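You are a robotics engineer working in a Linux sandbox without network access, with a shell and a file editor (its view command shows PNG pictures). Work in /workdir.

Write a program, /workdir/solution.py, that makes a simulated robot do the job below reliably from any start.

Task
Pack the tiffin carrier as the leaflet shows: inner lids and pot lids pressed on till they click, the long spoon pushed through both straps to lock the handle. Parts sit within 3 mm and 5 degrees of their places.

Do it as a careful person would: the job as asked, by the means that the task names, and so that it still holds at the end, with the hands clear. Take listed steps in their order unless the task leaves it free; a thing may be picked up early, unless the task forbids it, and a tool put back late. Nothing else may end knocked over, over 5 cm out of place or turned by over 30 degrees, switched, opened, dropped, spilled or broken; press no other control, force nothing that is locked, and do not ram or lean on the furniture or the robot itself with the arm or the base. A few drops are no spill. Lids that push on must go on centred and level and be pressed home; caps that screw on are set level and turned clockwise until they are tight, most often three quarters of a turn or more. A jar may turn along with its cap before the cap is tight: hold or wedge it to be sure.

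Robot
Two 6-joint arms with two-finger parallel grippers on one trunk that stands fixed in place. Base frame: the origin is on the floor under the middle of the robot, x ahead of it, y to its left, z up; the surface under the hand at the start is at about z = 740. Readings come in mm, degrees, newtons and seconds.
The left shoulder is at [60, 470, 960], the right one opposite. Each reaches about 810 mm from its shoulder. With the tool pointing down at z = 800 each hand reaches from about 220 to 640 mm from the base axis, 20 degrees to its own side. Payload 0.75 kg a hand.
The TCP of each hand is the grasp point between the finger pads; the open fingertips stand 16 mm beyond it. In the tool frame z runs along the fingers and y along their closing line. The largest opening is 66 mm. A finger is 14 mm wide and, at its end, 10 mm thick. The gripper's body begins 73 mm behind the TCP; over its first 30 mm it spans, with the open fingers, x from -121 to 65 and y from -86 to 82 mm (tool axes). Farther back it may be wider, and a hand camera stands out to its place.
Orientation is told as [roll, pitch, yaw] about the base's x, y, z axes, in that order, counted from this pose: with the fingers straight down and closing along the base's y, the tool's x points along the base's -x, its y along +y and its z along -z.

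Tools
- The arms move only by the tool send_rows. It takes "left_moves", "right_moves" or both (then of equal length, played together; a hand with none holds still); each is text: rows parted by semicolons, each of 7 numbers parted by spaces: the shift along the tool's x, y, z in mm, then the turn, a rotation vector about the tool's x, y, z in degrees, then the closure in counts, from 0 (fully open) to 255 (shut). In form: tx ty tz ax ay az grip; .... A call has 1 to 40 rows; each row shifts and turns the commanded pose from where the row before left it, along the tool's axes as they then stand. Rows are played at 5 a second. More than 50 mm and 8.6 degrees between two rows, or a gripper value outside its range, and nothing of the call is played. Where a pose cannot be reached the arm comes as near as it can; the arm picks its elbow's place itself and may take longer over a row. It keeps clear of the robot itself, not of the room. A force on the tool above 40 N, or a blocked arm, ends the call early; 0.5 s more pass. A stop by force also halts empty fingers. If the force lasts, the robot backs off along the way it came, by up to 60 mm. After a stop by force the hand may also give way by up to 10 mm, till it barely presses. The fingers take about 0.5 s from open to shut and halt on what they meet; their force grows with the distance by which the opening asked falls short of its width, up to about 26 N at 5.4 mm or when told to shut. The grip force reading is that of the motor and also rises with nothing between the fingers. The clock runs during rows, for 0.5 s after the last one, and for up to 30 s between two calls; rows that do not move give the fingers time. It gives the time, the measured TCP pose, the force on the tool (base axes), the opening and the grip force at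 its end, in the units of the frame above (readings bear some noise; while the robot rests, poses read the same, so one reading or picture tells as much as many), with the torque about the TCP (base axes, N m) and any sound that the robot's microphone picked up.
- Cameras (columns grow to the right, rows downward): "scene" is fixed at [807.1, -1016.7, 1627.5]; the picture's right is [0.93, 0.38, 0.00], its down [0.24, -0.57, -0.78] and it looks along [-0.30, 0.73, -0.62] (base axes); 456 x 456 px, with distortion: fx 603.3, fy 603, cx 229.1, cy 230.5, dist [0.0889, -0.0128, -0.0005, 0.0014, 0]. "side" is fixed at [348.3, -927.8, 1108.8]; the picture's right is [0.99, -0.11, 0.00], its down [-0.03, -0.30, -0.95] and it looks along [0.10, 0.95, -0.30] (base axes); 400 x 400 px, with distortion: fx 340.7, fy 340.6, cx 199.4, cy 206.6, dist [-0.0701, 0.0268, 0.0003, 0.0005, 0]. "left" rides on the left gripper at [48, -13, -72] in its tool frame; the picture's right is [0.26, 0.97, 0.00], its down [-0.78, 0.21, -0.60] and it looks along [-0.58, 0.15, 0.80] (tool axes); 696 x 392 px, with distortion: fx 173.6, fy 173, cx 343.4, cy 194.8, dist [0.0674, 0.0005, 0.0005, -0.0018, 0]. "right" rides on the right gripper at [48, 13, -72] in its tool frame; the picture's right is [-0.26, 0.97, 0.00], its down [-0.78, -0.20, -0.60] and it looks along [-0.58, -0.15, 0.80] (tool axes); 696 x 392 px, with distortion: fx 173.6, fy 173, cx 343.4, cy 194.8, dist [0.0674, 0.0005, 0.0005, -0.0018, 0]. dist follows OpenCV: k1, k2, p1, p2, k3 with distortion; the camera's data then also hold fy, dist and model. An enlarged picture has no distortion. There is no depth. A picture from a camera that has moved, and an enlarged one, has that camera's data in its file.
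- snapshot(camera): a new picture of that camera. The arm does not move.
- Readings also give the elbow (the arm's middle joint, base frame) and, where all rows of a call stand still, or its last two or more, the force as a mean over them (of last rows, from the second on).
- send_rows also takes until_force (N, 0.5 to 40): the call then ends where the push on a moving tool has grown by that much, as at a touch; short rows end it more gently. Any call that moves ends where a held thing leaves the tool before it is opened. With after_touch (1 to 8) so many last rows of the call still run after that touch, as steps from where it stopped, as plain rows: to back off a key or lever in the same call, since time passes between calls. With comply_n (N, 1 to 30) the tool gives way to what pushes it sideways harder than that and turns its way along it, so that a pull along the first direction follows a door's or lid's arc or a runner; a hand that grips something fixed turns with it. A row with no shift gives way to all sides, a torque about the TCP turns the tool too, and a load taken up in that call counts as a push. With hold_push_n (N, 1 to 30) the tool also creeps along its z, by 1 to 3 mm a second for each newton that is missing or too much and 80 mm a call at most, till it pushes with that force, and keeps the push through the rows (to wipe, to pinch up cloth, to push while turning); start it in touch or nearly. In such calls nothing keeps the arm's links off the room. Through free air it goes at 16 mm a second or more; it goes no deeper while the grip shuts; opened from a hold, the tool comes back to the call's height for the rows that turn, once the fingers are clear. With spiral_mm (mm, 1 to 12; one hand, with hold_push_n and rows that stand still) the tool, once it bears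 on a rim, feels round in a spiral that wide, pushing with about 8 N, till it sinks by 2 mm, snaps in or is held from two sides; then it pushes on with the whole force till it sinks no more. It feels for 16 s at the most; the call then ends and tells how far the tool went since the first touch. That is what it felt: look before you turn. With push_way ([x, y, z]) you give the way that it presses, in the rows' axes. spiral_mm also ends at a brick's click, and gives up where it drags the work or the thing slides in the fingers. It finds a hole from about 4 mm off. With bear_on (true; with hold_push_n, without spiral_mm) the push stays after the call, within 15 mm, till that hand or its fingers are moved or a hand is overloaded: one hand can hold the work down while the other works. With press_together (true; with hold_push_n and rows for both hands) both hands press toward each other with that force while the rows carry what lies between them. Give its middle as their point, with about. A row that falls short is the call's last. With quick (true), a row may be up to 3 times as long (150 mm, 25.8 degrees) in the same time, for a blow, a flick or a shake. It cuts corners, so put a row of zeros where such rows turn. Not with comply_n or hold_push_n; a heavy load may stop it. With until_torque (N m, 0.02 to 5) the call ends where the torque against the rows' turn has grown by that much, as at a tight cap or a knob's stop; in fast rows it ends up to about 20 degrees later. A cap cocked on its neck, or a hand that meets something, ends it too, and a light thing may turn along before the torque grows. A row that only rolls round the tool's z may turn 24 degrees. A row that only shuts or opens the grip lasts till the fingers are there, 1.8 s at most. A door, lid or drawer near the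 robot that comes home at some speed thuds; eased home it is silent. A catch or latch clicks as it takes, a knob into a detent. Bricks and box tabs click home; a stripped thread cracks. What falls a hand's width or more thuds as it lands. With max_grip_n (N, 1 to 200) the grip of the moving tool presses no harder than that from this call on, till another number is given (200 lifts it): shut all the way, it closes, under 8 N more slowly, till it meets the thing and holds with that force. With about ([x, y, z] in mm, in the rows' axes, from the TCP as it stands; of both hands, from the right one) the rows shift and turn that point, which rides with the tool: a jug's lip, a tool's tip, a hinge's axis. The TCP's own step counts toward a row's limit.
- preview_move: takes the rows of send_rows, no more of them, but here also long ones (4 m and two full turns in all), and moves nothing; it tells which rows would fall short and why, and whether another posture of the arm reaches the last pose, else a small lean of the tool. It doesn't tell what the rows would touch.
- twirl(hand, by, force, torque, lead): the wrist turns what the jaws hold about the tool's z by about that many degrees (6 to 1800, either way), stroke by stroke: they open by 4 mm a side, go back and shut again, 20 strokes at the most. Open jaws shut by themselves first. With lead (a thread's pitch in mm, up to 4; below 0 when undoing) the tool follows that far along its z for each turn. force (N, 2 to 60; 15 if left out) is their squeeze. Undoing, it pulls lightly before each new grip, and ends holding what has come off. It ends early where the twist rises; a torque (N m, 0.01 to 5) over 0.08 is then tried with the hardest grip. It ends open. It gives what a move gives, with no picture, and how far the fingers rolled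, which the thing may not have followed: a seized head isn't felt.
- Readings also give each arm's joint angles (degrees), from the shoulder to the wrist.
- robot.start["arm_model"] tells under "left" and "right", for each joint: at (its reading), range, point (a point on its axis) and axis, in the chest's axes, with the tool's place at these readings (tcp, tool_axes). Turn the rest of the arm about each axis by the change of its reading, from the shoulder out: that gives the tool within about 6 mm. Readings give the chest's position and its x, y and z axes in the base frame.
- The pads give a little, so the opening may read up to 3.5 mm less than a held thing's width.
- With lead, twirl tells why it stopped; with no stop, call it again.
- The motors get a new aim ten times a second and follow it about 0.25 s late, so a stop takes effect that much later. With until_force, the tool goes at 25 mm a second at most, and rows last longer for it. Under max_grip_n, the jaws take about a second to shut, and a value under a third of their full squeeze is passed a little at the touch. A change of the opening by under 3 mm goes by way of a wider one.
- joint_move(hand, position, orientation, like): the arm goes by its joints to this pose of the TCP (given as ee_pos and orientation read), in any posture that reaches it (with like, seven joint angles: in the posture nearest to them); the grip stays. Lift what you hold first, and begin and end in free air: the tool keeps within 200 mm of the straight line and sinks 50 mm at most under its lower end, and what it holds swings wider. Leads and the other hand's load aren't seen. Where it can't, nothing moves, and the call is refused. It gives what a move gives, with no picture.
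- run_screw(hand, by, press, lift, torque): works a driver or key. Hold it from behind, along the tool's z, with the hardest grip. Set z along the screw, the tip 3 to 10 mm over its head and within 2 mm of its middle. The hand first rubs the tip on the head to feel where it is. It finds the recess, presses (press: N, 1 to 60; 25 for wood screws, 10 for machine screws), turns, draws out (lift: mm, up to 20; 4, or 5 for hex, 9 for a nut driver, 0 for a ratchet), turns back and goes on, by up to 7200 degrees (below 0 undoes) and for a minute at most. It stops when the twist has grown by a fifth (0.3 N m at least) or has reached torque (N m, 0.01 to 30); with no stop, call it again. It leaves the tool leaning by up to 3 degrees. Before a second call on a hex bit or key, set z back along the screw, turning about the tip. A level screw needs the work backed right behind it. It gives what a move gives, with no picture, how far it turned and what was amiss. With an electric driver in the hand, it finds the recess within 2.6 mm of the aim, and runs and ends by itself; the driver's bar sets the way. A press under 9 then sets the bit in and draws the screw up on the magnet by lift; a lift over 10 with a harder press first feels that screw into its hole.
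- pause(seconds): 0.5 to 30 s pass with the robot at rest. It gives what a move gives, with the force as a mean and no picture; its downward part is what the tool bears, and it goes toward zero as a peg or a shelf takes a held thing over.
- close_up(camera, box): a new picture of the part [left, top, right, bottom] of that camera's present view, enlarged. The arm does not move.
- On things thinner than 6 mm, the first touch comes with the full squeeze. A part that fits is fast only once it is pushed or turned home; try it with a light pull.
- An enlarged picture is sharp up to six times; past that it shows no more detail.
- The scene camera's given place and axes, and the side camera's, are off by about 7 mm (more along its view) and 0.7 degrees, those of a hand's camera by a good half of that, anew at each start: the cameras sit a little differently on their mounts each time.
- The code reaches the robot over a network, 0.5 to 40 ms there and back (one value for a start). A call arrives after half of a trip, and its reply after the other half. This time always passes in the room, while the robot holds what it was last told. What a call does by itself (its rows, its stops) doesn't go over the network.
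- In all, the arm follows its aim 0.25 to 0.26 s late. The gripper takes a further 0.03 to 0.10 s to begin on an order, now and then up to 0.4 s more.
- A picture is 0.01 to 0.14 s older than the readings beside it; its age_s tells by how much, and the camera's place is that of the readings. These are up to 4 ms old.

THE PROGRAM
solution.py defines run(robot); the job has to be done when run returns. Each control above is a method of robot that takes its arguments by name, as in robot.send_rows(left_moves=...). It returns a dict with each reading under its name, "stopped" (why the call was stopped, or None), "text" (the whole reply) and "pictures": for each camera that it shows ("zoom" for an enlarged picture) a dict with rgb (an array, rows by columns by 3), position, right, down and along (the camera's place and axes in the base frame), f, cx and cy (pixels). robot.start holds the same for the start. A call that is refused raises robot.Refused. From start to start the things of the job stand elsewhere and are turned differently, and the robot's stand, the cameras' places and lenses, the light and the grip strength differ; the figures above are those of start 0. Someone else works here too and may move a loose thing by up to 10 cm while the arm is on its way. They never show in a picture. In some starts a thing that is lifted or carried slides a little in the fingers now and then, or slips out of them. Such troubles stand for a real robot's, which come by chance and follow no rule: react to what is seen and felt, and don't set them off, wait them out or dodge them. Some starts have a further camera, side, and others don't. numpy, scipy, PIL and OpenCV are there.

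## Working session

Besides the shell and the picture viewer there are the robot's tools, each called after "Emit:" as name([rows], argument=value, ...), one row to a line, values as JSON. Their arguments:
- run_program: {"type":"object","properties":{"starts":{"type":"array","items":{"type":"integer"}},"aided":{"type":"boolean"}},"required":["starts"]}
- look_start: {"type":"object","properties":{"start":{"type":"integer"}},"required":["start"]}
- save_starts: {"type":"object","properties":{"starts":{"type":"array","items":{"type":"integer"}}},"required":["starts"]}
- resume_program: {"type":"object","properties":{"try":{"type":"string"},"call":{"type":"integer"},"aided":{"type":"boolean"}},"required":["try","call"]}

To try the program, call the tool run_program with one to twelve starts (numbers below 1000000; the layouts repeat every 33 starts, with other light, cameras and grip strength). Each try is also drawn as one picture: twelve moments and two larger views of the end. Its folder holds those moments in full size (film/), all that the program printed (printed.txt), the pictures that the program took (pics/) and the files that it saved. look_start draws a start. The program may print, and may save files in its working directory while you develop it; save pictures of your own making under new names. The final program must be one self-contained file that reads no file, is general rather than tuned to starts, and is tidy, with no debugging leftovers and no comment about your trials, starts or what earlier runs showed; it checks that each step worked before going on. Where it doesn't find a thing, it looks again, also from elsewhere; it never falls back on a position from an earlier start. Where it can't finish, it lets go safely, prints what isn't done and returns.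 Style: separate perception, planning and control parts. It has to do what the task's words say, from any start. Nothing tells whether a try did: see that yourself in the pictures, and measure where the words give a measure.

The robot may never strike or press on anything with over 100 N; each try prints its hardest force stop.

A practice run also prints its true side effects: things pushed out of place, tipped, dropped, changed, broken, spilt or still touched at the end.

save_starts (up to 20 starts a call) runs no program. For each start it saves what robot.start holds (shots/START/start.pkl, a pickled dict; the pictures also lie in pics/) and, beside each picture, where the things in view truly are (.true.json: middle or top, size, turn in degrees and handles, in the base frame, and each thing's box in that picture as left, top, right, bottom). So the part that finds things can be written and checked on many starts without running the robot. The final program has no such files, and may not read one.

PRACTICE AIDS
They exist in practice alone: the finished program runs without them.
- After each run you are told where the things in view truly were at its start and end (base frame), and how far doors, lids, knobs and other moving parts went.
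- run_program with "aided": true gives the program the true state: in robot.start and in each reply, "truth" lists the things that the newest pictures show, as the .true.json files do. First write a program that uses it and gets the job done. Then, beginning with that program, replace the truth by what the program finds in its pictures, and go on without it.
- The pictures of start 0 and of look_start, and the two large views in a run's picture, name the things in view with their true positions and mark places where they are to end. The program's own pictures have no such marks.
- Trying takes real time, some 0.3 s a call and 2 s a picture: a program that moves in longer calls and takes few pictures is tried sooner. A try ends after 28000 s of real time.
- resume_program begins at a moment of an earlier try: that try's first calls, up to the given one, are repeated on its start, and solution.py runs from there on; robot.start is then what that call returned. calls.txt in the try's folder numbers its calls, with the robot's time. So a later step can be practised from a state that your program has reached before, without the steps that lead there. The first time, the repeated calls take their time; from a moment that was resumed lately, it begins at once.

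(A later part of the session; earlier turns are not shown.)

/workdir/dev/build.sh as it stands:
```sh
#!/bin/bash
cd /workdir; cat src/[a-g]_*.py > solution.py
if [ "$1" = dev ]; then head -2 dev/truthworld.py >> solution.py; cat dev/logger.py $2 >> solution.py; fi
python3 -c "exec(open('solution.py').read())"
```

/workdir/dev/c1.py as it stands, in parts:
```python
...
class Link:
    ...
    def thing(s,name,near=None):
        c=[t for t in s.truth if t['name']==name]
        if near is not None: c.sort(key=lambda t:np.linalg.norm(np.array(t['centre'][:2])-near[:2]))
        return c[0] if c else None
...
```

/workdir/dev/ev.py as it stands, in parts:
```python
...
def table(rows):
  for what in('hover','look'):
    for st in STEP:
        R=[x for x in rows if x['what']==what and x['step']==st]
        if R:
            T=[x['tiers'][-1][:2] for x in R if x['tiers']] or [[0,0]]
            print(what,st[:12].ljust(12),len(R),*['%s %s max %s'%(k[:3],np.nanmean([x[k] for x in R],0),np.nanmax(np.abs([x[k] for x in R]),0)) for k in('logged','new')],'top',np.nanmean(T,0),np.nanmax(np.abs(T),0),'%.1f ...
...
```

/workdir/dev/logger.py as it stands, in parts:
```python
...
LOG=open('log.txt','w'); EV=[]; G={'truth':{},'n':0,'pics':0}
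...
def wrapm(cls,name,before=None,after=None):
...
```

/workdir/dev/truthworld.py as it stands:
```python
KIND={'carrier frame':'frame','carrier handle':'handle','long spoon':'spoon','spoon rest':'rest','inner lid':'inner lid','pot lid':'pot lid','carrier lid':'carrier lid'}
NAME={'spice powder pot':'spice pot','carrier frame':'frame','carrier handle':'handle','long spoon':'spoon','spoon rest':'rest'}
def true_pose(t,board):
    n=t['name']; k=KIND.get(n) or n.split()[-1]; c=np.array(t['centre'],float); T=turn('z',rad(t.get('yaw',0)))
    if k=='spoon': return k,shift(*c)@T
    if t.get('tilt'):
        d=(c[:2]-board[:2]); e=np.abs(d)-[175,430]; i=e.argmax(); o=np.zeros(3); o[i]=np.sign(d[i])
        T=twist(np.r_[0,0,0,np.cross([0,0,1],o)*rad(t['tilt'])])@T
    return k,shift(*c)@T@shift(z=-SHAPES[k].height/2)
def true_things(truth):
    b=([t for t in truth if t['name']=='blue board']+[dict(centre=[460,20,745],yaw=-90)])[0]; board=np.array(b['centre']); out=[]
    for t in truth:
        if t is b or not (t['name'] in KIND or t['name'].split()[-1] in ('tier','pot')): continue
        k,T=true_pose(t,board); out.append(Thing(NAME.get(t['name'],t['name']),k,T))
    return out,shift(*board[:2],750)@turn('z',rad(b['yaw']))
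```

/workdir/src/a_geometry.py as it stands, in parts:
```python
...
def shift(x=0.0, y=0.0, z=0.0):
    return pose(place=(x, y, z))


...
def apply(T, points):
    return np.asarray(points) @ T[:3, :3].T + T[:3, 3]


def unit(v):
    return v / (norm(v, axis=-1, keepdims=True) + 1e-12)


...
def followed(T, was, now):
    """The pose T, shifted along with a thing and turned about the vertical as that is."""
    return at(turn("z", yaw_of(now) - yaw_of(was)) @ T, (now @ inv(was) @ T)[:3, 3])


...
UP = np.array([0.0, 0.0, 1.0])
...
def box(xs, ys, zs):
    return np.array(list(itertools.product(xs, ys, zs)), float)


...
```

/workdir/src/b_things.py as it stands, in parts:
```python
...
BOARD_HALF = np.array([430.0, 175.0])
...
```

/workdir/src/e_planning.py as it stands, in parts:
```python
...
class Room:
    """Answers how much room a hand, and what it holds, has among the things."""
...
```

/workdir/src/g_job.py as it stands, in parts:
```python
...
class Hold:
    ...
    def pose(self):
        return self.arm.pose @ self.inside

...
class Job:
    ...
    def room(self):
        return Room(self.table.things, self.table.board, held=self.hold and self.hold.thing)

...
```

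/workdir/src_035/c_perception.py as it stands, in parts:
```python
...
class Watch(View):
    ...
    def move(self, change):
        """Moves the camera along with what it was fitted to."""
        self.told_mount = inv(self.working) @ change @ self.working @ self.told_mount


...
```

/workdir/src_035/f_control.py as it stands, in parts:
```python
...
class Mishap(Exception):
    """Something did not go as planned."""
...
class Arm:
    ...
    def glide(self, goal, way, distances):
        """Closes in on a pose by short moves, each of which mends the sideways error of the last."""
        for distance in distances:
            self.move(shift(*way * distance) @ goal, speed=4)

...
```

```bash
cd /workdir; cat src/b_things.py; cat /tmp/t12.py
```

```text
# ======================================================================================
# The things: sizes, bodies and grasps
# ======================================================================================
# A round thing has its origin under its middle. The frame's, the handle's and the spoon's x
# runs along the line through the two straps, towards the spoon's bowl.

BOARD_TOP, TABLE_TOP = 750.0, 740.0
BOARD_HALF = np.array([430.0, 175.0])
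STRAP_AT, STRAP_HALF, STRAP_TOP, STRAP_HOLE = 61.5, 9.0, 250.0, 236.0
FRAME_FLOOR, TIER_PITCH, TIER_HEIGHT, TIER_FLOOR, TIER_LEDGE = 4.0, 49.0, 54.0, 4.0, 31.0
POT_AT, POT_HEIGHT, POT_PLUG = 26.7, 25.0, 3.0
LID_HEIGHT = 28.0
HANDLE_GRIP = 46.5
SPOON_TIP, SPOON_BOWL, SPOON_DEPTH, SPOON_HOME = -100.0, 78.0, 6.0, 22.0
SPOON_ON_REST = shift(17, 0, 19)
# The handle fallen over the edge of its plate, and tipped only so far that it drops back onto the plate.
HANDLE_FALLEN = shift(0, 24, 0.3) @ turn("x", rad(97)) @ shift(y=16)
HANDLE_TIPPED = shift(y=-16) @ turn("x", rad(20)) @ shift(y=16)


def lathe(profile, spacing=7.0):
    """Points on the surface that a profile of (radius, z) sweeps about z."""
    points = []
    for a, b in zip(np.array(profile[:-1], float), np.array(profile[1:], float)):
        for f in np.linspace(0, 1, int(norm(b - a) / (1.6 * spacing)) + 2):
            r, z = a + f * (b - a)
            points.append(ring(r, z, int(2 * np.pi * r / spacing) + 4))
    return np.unique(np.concatenate(points).round(2), axis=0)


def span(a, b, spacing=6.0):
    return np.linspace(a, b, int(abs(b - a) / spacing) + 2)


def rings(*levels, count=20):
    """Points on circles of (radius, z)."""
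    return np.concatenate([ring(r, z, count) for r, z in levels])


def rod(*levels):
    """Points on circles of (radius, x) about the x axis."""
    return rings(*levels, count=16)[:, [2, 0, 1]]


# An edge is a row of 10: a point, the normals of the two faces that meet there, and how it looks
# (a bead is a rolled rim, which shows as a bright line).
ANY, BEAD, DARK, GREEN, BLUE = range(5)


def outline(corners, look=ANY, spacing=3.5):
    """The edges of a convex body; those that make its silhouette are chosen when it is seen."""
    hull, rows = ConvexHull(corners), []
    normals = hull.equations[:, :3]
    for face, k in itertools.product(range(len(normals)), range(3)):
        other = hull.neighbors[face, k]
        if other > face and normals[face] @ normals[other] < 0.9999:
            a, b = hull.points[np.delete(hull.simplices[face], k)]
            count = max(1, round(norm(b - a) / spacing))
            rows += [np.r_[a + (i + 0.5) / count * (b - a), normals[face], normals[other], look] for i in range(count)]
    return np.array(rows)


def wire(a, b, radius):
    """The edges along a round wire between two points."""
    way = unit(np.subtract(b, a))
    circle = ring(radius, 0, 12) @ np.linalg.svd(way[None])[2][[1, 2, 0]]
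    edges = outline(np.r_[a + circle, b + circle], spacing=4)
    return edges[np.abs(edges[:, 3:9].reshape(-1, 2, 3) @ way).max(1) < 0.1]


def crease(points, outwards, look=ANY):
    """A level edge that shows from every side, given its points and the way across it at each."""
    return np.c_[points, 0.01 * unit(outwards) + UP, 0.01 * unit(outwards) - UP, np.full(len(points), look)]


def rim(radius, z, count, look=ANY):
    return crease(ring(radius, z, count), ring(1, 0, count), look)


@dataclass(eq=False)
class Grasp:
    """The tool's pose in the thing's axes, and the openings before, in (from and to) and after the hold.

    One that `seats` nothing is a last resort to bring the thing to a free spot; for it, the joints may pass their usual bounds.
    """
    pose: np.ndarray
    open_to: float
    widths: tuple
    free_at: float
    cost: float = 0.0
    seats: bool = True


def fingertips_at(place, tilt, heading=0.0, lean=0.0):
    """The tool pose whose fingertips' lowest corner is level with the place."""
    return shift(*place) @ shift(z=6 * abs(np.sin(tilt))) @ tool(heading, tilt, lean) @ shift(z=-FINGERTIP)


TILTS = rad([-30, -15, 0, 8, 15, 22, 30, 40, 50, 58])


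def tilt_cost(tilt):
    """Far tilted, the hand's camera sees a round thing edge on."""
    return 2.5 * tilt**2 - 3.0 * min(tilt, 0) + 60 * max(tilt - rad(32), 0)**2


def rim_grasps(radius, top, depth, open_to, free_at, tilts=TILTS, skew=0.0):
    """Pinches of a wall, reaching so deep below its top. A skew one reaches farther, and swings the thing round as it shuts."""
    return [Grasp(fingertips_at((radius, 0, top - depth), tilt, way * (np.pi / 2 + skew))
                  @ shift(*0.4 * depth * np.tan(tilt) * np.array([-np.cos(tilt), 0, np.sin(tilt)])),
                  open_to, (0.8, 6.5), free_at, 2 * tilt_cost(tilt)) for tilt in tilts for way in (1, -1)]


def middle_grasps(z, width, open_to, free_at, reach=5.0):
    """Grasps across a round thing's axis, which crosses the pads `reach` behind their tips."""
    return [Grasp(shift(x=reach * np.sin(tilt)) @ fingertips_at((0, 0, z), tilt), open_to, (width - 5, width + 3.5),
                  free_at, tilt_cost(tilt)) for tilt in TILTS]


def bar_grasps(place, widths, open_to, free_at, leans):
    """Grasps across a part that runs along x."""
    return [Grasp(shift(*place) @ tool(np.pi, tilt, lean) @ shift(z=-6), open_to, widths, free_at, tilt_cost(tilt))
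            for tilt in TILTS[2:-1] for lean in rad(leans)]


@dataclass(eq=False)
class Shape:
    """`turns` is the number of turns about z under which it looks the same; if all (0), so many `samples` are tried.

    What `rolls` on a round shaft along x serves as well on its side or its back.
    """
    cloud: np.ndarray
    hulls: list
    edges: np.ndarray
    height: float
    radius: float
    grasps: list = field(default_factory=list)
    turns: int = 0
    samples: int = 36
    rolls: bool = False

    def symmetries(self):
        axis, count = ("x", 4) if self.rolls else ("z", self.turns or self.samples)
        return turn(axis, np.arange(count) * 2 * np.pi / count)

    def turned_like(self, seat, T):
        """A seat, turned by the symmetry that brings it nearest to a pose."""
        return min(seat @ self.symmetries(), key=lambda turned: separation(turned, T)[1])

    def lean(self, T):
        """The angle by which a pose turns its main axis."""
        k = 0 if self.rolls else 2
        return np.arccos(np.clip(T[k, k], -1, 1))

    def leeway(self, sideways, height, lean, yaw):
        """How far off its pose may be, in mm and degrees."""
        return np.array([sideways, sideways, height, max(lean, 8 * self.rolls), lean, yaw * (self.turns > 0)])


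def tier_shape():
    edges = np.r_[rim(57.3, 53, 96, BEAD), outline(rings((54, 0), (58, 5), (58.4, 53), (57.6, 54.1), count=72), spacing=5)]
    far = [replace(grasp, cost=12 + skew / 4, seats=False) for skew in (20, 38)
           for grasp in rim_grasps(57.0, TIER_HEIGHT, 11, 44, 22, rad([54]), rad(skew))]
    return Shape(lathe([(54, 0), (58, 5), (58, 54)]), [Hull(rings((54, 0), (58.5, 5), (58.5, 54)), hollow=True)],
                 edges, TIER_HEIGHT, 58.5, rim_grasps(57.0, TIER_HEIGHT, 14, 22, 14) + far)


def pot_shape():
    edges = np.r_[rim(23.35, 24.1, 64, BEAD), outline(rings((21.7, 2), (24.3, 24), (23.6, 25.1), count=48))]
    return Shape(lathe([(22.2, 0), (24.5, 25)], 5), [Hull(rings((22.2, 0), (24.5, 25)), hollow=True)],
                 edges, POT_HEIGHT, 24.5, rim_grasps(23.0, POT_HEIGHT, 11, 16, 9), samples=72)


def lid_shape(radius, low, high, dome_top, knob, top, look):
    """A lid whose rim spans the heights from low to high, with a knob on its dome."""
    cloud = lathe([(radius, 0), (radius, high), (knob, dome_top), (knob, top), (0, top)])
    hulls = [Hull(rings((radius, low), (radius, high), (knob, dome_top))), Hull(rings((knob, dome_top), (knob, top)))]
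    edges = outline(rings((radius, low), (radius, high), count=64), look, 6)
    return Shape(cloud, hulls, edges, top, radius, middle_grasps(dome_top + 2.5, 2 * knob, 2 * knob + 20, 2 * knob + 10))


def carrier_lid_shape():
    lid = lid_shape(58, 4, 7, 13.5, 14, LID_HEIGHT, ANY)
    knob = outline(rings((14, 13.5), (14, 26), (12.4, 27.6), count=32), DARK, 2.5)
    return replace(lid, edges=np.r_[lid.edges, rim(58, 7, 64), knob[knob[:, 2] > 14]], samples=90)


def frame_shape():
    sides = [x + np.array([-1.5, 1.5]) for x in (-STRAP_AT, STRAP_AT)]
    straps = [np.r_[box(xs, [-9, 9], [0, STRAP_TOP - 5.5]), box(xs, [-5, 5], [STRAP_TOP])] for xs in sides]
    cloud = np.concatenate([box(xs, [-9, 0, 9], span(7, STRAP_TOP)) for xs in sides] + [lathe([(61, 3), (58, 7)])])
    bore = rod((4.65, 0))
    holes = [np.c_[bore + [x, 0, STRAP_HOLE], np.tile([face, 0, 0], (len(bore), 1)), -unit(bore), np.full(len(bore), ANY)]
             for xs in sides for x, face in zip(xs, (-1, 1))]
    foot = outline(rings((60.4, 1.8), (60.6, 4), count=64), spacing=6)
    edges = np.concatenate([outline(strap, spacing=6) for strap in straps] + holes + [foot])
    return Shape(cloud, [Hull(strap) for strap in straps], edges, STRAP_TOP, 63, turns=2)


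def handle_shape():
    plate = box([-71, 71], [-16, 16], [0, 3])
    grip = rod((6.4, -31), (7.9, -29.5), (7.9, 29.5), (6.4, 31)) + [0, 0, HANDLE_GRIP]
    cloud = np.concatenate([box(span(-71, 71), [-16, 0, 16], [3]), box([-46, 46], [-13, 13], span(3, 36)),
                            box(span(-38, 38), [-7, 7], [40, 53])])
    slots = [crease(box([x + side * 2.7], span(-9, 9, 2), [3]), np.array([[side, 0, 0]] * 11))
             for x in (-STRAP_AT, STRAP_AT) for side in (-1, 1)]
    bends = box([-1, 1], [-1, 1], [1])[:, None] * [(45.5, 11.8, 7), (44, 10.2, 34.2), (31, 3.5, 44.2)]
    legs = [wire(a, b, 1.9) for leg in bends for a, b in zip(leg[:-1], leg[1:])]
    edges = np.concatenate([outline(plate), outline(grip, DARK, 2.5), *slots, *legs])
    return Shape(cloud, [Hull(plate), Hull(grip)], edges, 54, 73,
                 bar_grasps((12, 0, HANDLE_GRIP), (11, 19.5), 40, 28, [-30, -15, 0, 15, 30]), turns=2)


def fallen_handle_shape():
    """The handle on its side. It is grasped with the hand leaning away from the plate, and its grip is no darker than its shadow."""
    handle, T = handle_shape(), HANDLE_FALLEN
    normals = (handle.edges[:, 3:9].reshape(-1, 3) @ T[:3, :3].T).reshape(-1, 6)
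    edges = np.c_[apply(T, handle.edges[:, :3]), normals, np.full(len(normals), ANY)]
    grasps = [Grasp(at(tool(heading, tilt, rad(17) * np.cos(heading)), apply(T, [0, 0, HANDLE_GRIP])) @ shift(z=-11),
                    28, (11, 19.5), 50, tilt_cost(tilt), seats=False) for tilt in TILTS[2:7:2] for heading in (0, np.pi)]
    return Shape(apply(T, handle.cloud), [Hull(apply(T, hull.corners)) for hull in handle.hulls], edges, 32, 73, grasps, turns=1)


def spoon_shape():
    shaft = rod((1, SPOON_TIP), (3, SPOON_TIP + 7), (3, 56))
    bowl = np.r_[ring(1, 0, 32) * [22, 15, 0] + [SPOON_BOWL, 0, 0], [[SPOON_BOWL, 0, -SPOON_DEPTH]]]
    cloud = np.concatenate([box(span(SPOON_TIP, 56), [-3, 3], [3]), bowl])
    by_bowl = [replace(grasp, cost=1.5 * grasp.cost + abs(lean) / 4) for lean in (0, -6, 6)
               for grasp in bar_grasps((SPOON_BOWL, 0, 0), (1.5, 33.5), 50, 42, [lean])]
    by_shaft = [replace(grasp, cost=grasp.cost + 8 + abs(x - 20) / 10, seats=False) for x in (40, 20, -5)
                for grasp in bar_grasps((x, 0, 5), (1.5, 8), 20, 16, [0])[:5:2]]
    return Shape(cloud, [Hull(shaft), Hull(bowl)], np.r_[outline(shaft), outline(bowl)], 0, 100,
                 by_bowl + by_shaft, turns=1, rolls=True)


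def rest_shape():
    base = box([-66, 66], [-17, 17], [0, 4])
    cloud = np.concatenate([box(span(-66, 66), [-17, 0, 17], [4]), box([-64, -56, 56, 64], span(-15, 15), [20])])
    return Shape(cloud, [Hull(base)], outline(base), 20, 68, turns=2)


def board_shape():
    slab = box(*(np.outer(BOARD_HALF, [-1, 1])), [TABLE_TOP - BOARD_TOP, 0])
    return Shape(slab, [], outline(slab, BLUE, 12), 0, 0, turns=2)


SHAPES = {
    "frame": frame_shape(), "tier": tier_shape(), "pot": pot_shape(), "handle": handle_shape(),
    "inner lid": lid_shape(53.5, 0, 2, 2, 8, 17, ANY), "pot lid": lid_shape(24.5, POT_PLUG, 6, 6, 7, 20, GREEN),
    "carrier lid": carrier_lid_shape(), "spoon": spoon_shape(), "rest": rest_shape(), "board": board_shape(),
    "fallen handle": fallen_handle_shape(),
}


@dataclass(eq=False)
class Thing:
    name: str
    kind: str
    pose: np.ndarray
    packed: bool = False
    closed: bool = False

    @property
    def shape(self):
        return SHAPES[self.kind]

    @property
    def place(self):
        return self.pose[:3, 3]

    def cloud(self):
        return apply(self.pose, self.shape.cloud)


def called(things, name):
    return next((thing for thing in things if thing.name == name), None)


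@dataclass
class Step:
    """One step of the leaflet: a thing, its seat in the frame's axes, and the tier or frame that it goes `into`.

    A lid that clicks names the thing that it `closes`. What strays by more than the `slack` is set in again.
    """
    name: str
    kind: str
    seat: np.ndarray
    into: str
    closes: str = None
    slack: float = 1.6


def leaflet():
    """The steps in their order. One that comes twice is checked again, after a lid was pressed on."""
    rice, dal, rasam, empty, lid = FRAME_FLOOR + TIER_PITCH * np.arange(5)
    pots = empty + TIER_FLOOR
    pot_lids = pots + POT_HEIGHT - POT_PLUG
    dal_tier = Step("dal tier", "tier", shift(z=dal), "rice tier")
    rasam_tier = Step("rasam tier", "tier", shift(z=rasam), "dal tier")
    cashew_lid = Step("cashew pot's lid", "pot lid", shift(POT_AT, 0, pot_lids), "empty tier", "cashew pot", 1.2)
    return [
        Step("rice tier", "tier", shift(z=rice), "frame"),
        dal_tier,
        Step("dal tier's inner lid", "inner lid", shift(z=dal + TIER_LEDGE), "dal tier", "dal tier"),
        dal_tier,
        rasam_tier,
        Step("rasam tier's inner lid", "inner lid", shift(z=rasam + TIER_LEDGE), "rasam tier", "rasam tier"),
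        rasam_tier,
        Step("empty tier", "tier", shift(z=empty), "rasam tier"),
        Step("cashew pot", "pot", shift(POT_AT, 0, pots), "empty tier"),
        Step("spice pot", "pot", shift(-POT_AT, 0, pots), "empty tier"),
        cashew_lid,
        Step("spice pot's lid", "pot lid", shift(-POT_AT, 0, pot_lids), "empty tier", "spice pot", 1.2),
        cashew_lid,
        Step("carrier lid", "carrier lid", shift(z=lid), "empty tier"),
        Step("handle", "handle", shift(z=lid + LID_HEIGHT), "frame", slack=4.5),
        Step("spoon", "spoon", shift(SPOON_HOME, 0, STRAP_HOLE), "frame", slack=1.2),
    ]


@lru_cache(maxsize=None)
def finger_hulls(opening):
    """The two fingers, in the tool's axes."""
    levels = [(FINGERTIP, 6, 0, 3), (0, 11, 0, 10), (-30, 22, 3, 21), (-50, 30, 5, 27), (-73, 26, 5, 28)]
    corners = np.concatenate([box([-w, w], [opening / 2 + a, opening / 2 + b], [z]) for z, w, a, b in levels])
    return [Hull(corners), Hull(corners * [1, -1, 1])]


@lru_cache(maxsize=None)
def jaws_hull(opening):
    """The two fingers with the gap between them."""
    return Hull(np.concatenate([finger.corners for finger in finger_hulls(opening)]))


def finger_edges(opening):
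    """The two straight edges of each fingertip that stand against the background in the hand's camera."""
    back, rows = span(2, 18, 2), []
    for x, y, dx, dy, out in ((5.05, 0.5, 0.157, 0.595, (1, 0.3, 0)), (-5.0, -0.2, -0.46, 0.138, (0, -1, 0))):
        across = unit(np.cross([dx, dy, -1], out))
        outward = unit(np.cross(across, [dx, dy, -1]))
        points = np.c_[x + dx * back, opening / 2 + y + dy * back, FINGERTIP - back]
        rows.append(np.c_[points, np.tile(np.r_[0.01 * outward + across, 0.01 * outward - across, DARK], (len(back), 1))])
    one = np.concatenate(rows)
    return np.r_[one, one * [1, -1, 1, 1, -1, 1, 1, -1, 1, 1]]


@lru_cache(maxsize=None)
def body_hulls(side):
    """The gripper's rail, motor and two cameras, in the tool's axes."""
    camera_y = 13 if side == "right" else -13
    return [Hull(box([-36, 30], [-79, 79], [-100, -73])), Hull(box([-40, 24], [-30, 30], [-200, -100])),
            Hull(box([-120, -38], [-27, 27], [-146, -97])),
            Hull(box([20, 66], [camera_y - 15, camera_y + 15], [-98, -70]))]
exec(open('/workdir/dev/rep.py').read())
r=Run('035_start330'); n,e=r.stock[2]; t=table_of(e); views=r.views(e['views']); step=leaflet()[-2]
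print(n,t.take_stock(views,step)); th=called(t.things,'handle'); print(th.kind,th.place,deg(yaw_of(th.pose)))
P0=th.pose; rng=np.random.default_rng(1)
for k in range(16):
    if k: th.pose=shift(rng.uniform(330,590),rng.uniform(-350,-120),750)@turn('z',rng.uniform(-3.2,3.2))
    t0=time.time(); tr=transfer_for(step,th,t.things,t.board,[]); p=tr.plan
    s=''
    if p.side:
        load=(th.shape,inv(p.grasp.pose)); room=Room(t.things,t.board,held=th)
        ro=Router(room,p.side,shift(z=38)@p.pick,shift(*p.place_way[0])@p.place,15,load).route()
        s=(deg(inverse(p.side,p.pick)),deg(inverse(p.side,p.place)),'raise %.1f'%(room.grounded(p.pick[None])[0]-p.pick)[2,3],None if ro is None else (len(ro),round(joint_margin(p.side,ro).min())))
    print(th.place[:2],round(deg(yaw_of(th.pose))),p.side,round(p.rating),tr.spot[:2,3],round(deg(yaw_of(tr.spot))),s,'%.0fs'%(time.time()-t0),flush=True)
```

```bash
cd /workdir; cat > dev/short.py <<'EOF'

# ---------------- development: a shorter job, with the handle tipped over on purpose ----------------
_leaflet=leaflet
def leaflet():
    steps=_leaflet(); keep={}
    for s in steps:
        if s.kind in ('tier','carrier lid','handle','spoon'): keep.setdefault(s.name,s)
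    return list(keep.values())
def _plan_short(j,r,robot):
    rnd=np.random.default_rng(int(abs(sum(robot.start['left_ee_pos'])*10+sum(robot.start['right_ee_pos'])*1000)))
    G['tip']=rnd.random()<.6; G['short']=rnd.choice([0,0,3.5,-3.5]); print('forced',G['tip'],G['short'],file=LOG)
wrapm(Job,'__init__',after=_plan_short)
_pick=Job.pick
def _pick_tip(j,thing,plan,planned):
    if thing.kind=='handle' and G.pop('tip',0):
        arm=j.arms[plan.side]; g=followed(plan.pick,planned,thing.pose); room=Room(j.table.things,j.table.board,thing)
        ways=[s*thing.pose[:3,1] for s in (1,-1)]
        way=max(ways,key=lambda w:min(room.plan_view.query(apply(shift(*w*55)@thing.pose,box([-70,-30,0,30,70],[0],[0]))[:,:2])[0].min(),3*(BOARD_HALF-np.abs(apply(inv(j.table.board),thing.place+55*w))[:2]).min()))
        arm.glide(g,unit(plan.pick_way[-2]),(14,0)); arm.move(shift(*way*42+4*UP)@g,speed=8); arm.move(shift(*way*42+60*UP)@g,speed=10); j.way_out[arm.side]=[]
        raise Mishap('tipped on purpose')
    return _pick(j,thing,plan,planned)
Job.pick=_pick_tip
_pierce=Job.pierce
def _pierce_off(j,place,back,strap):
    place=_pierce(j,place,back,strap)
    return shift(*back*G.pop('short',0))@place if strap<0 else place
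Job.pierce=_pierce_off
EOF
dev/build.sh dev dev/short.py && echo built
```

```text
built
```

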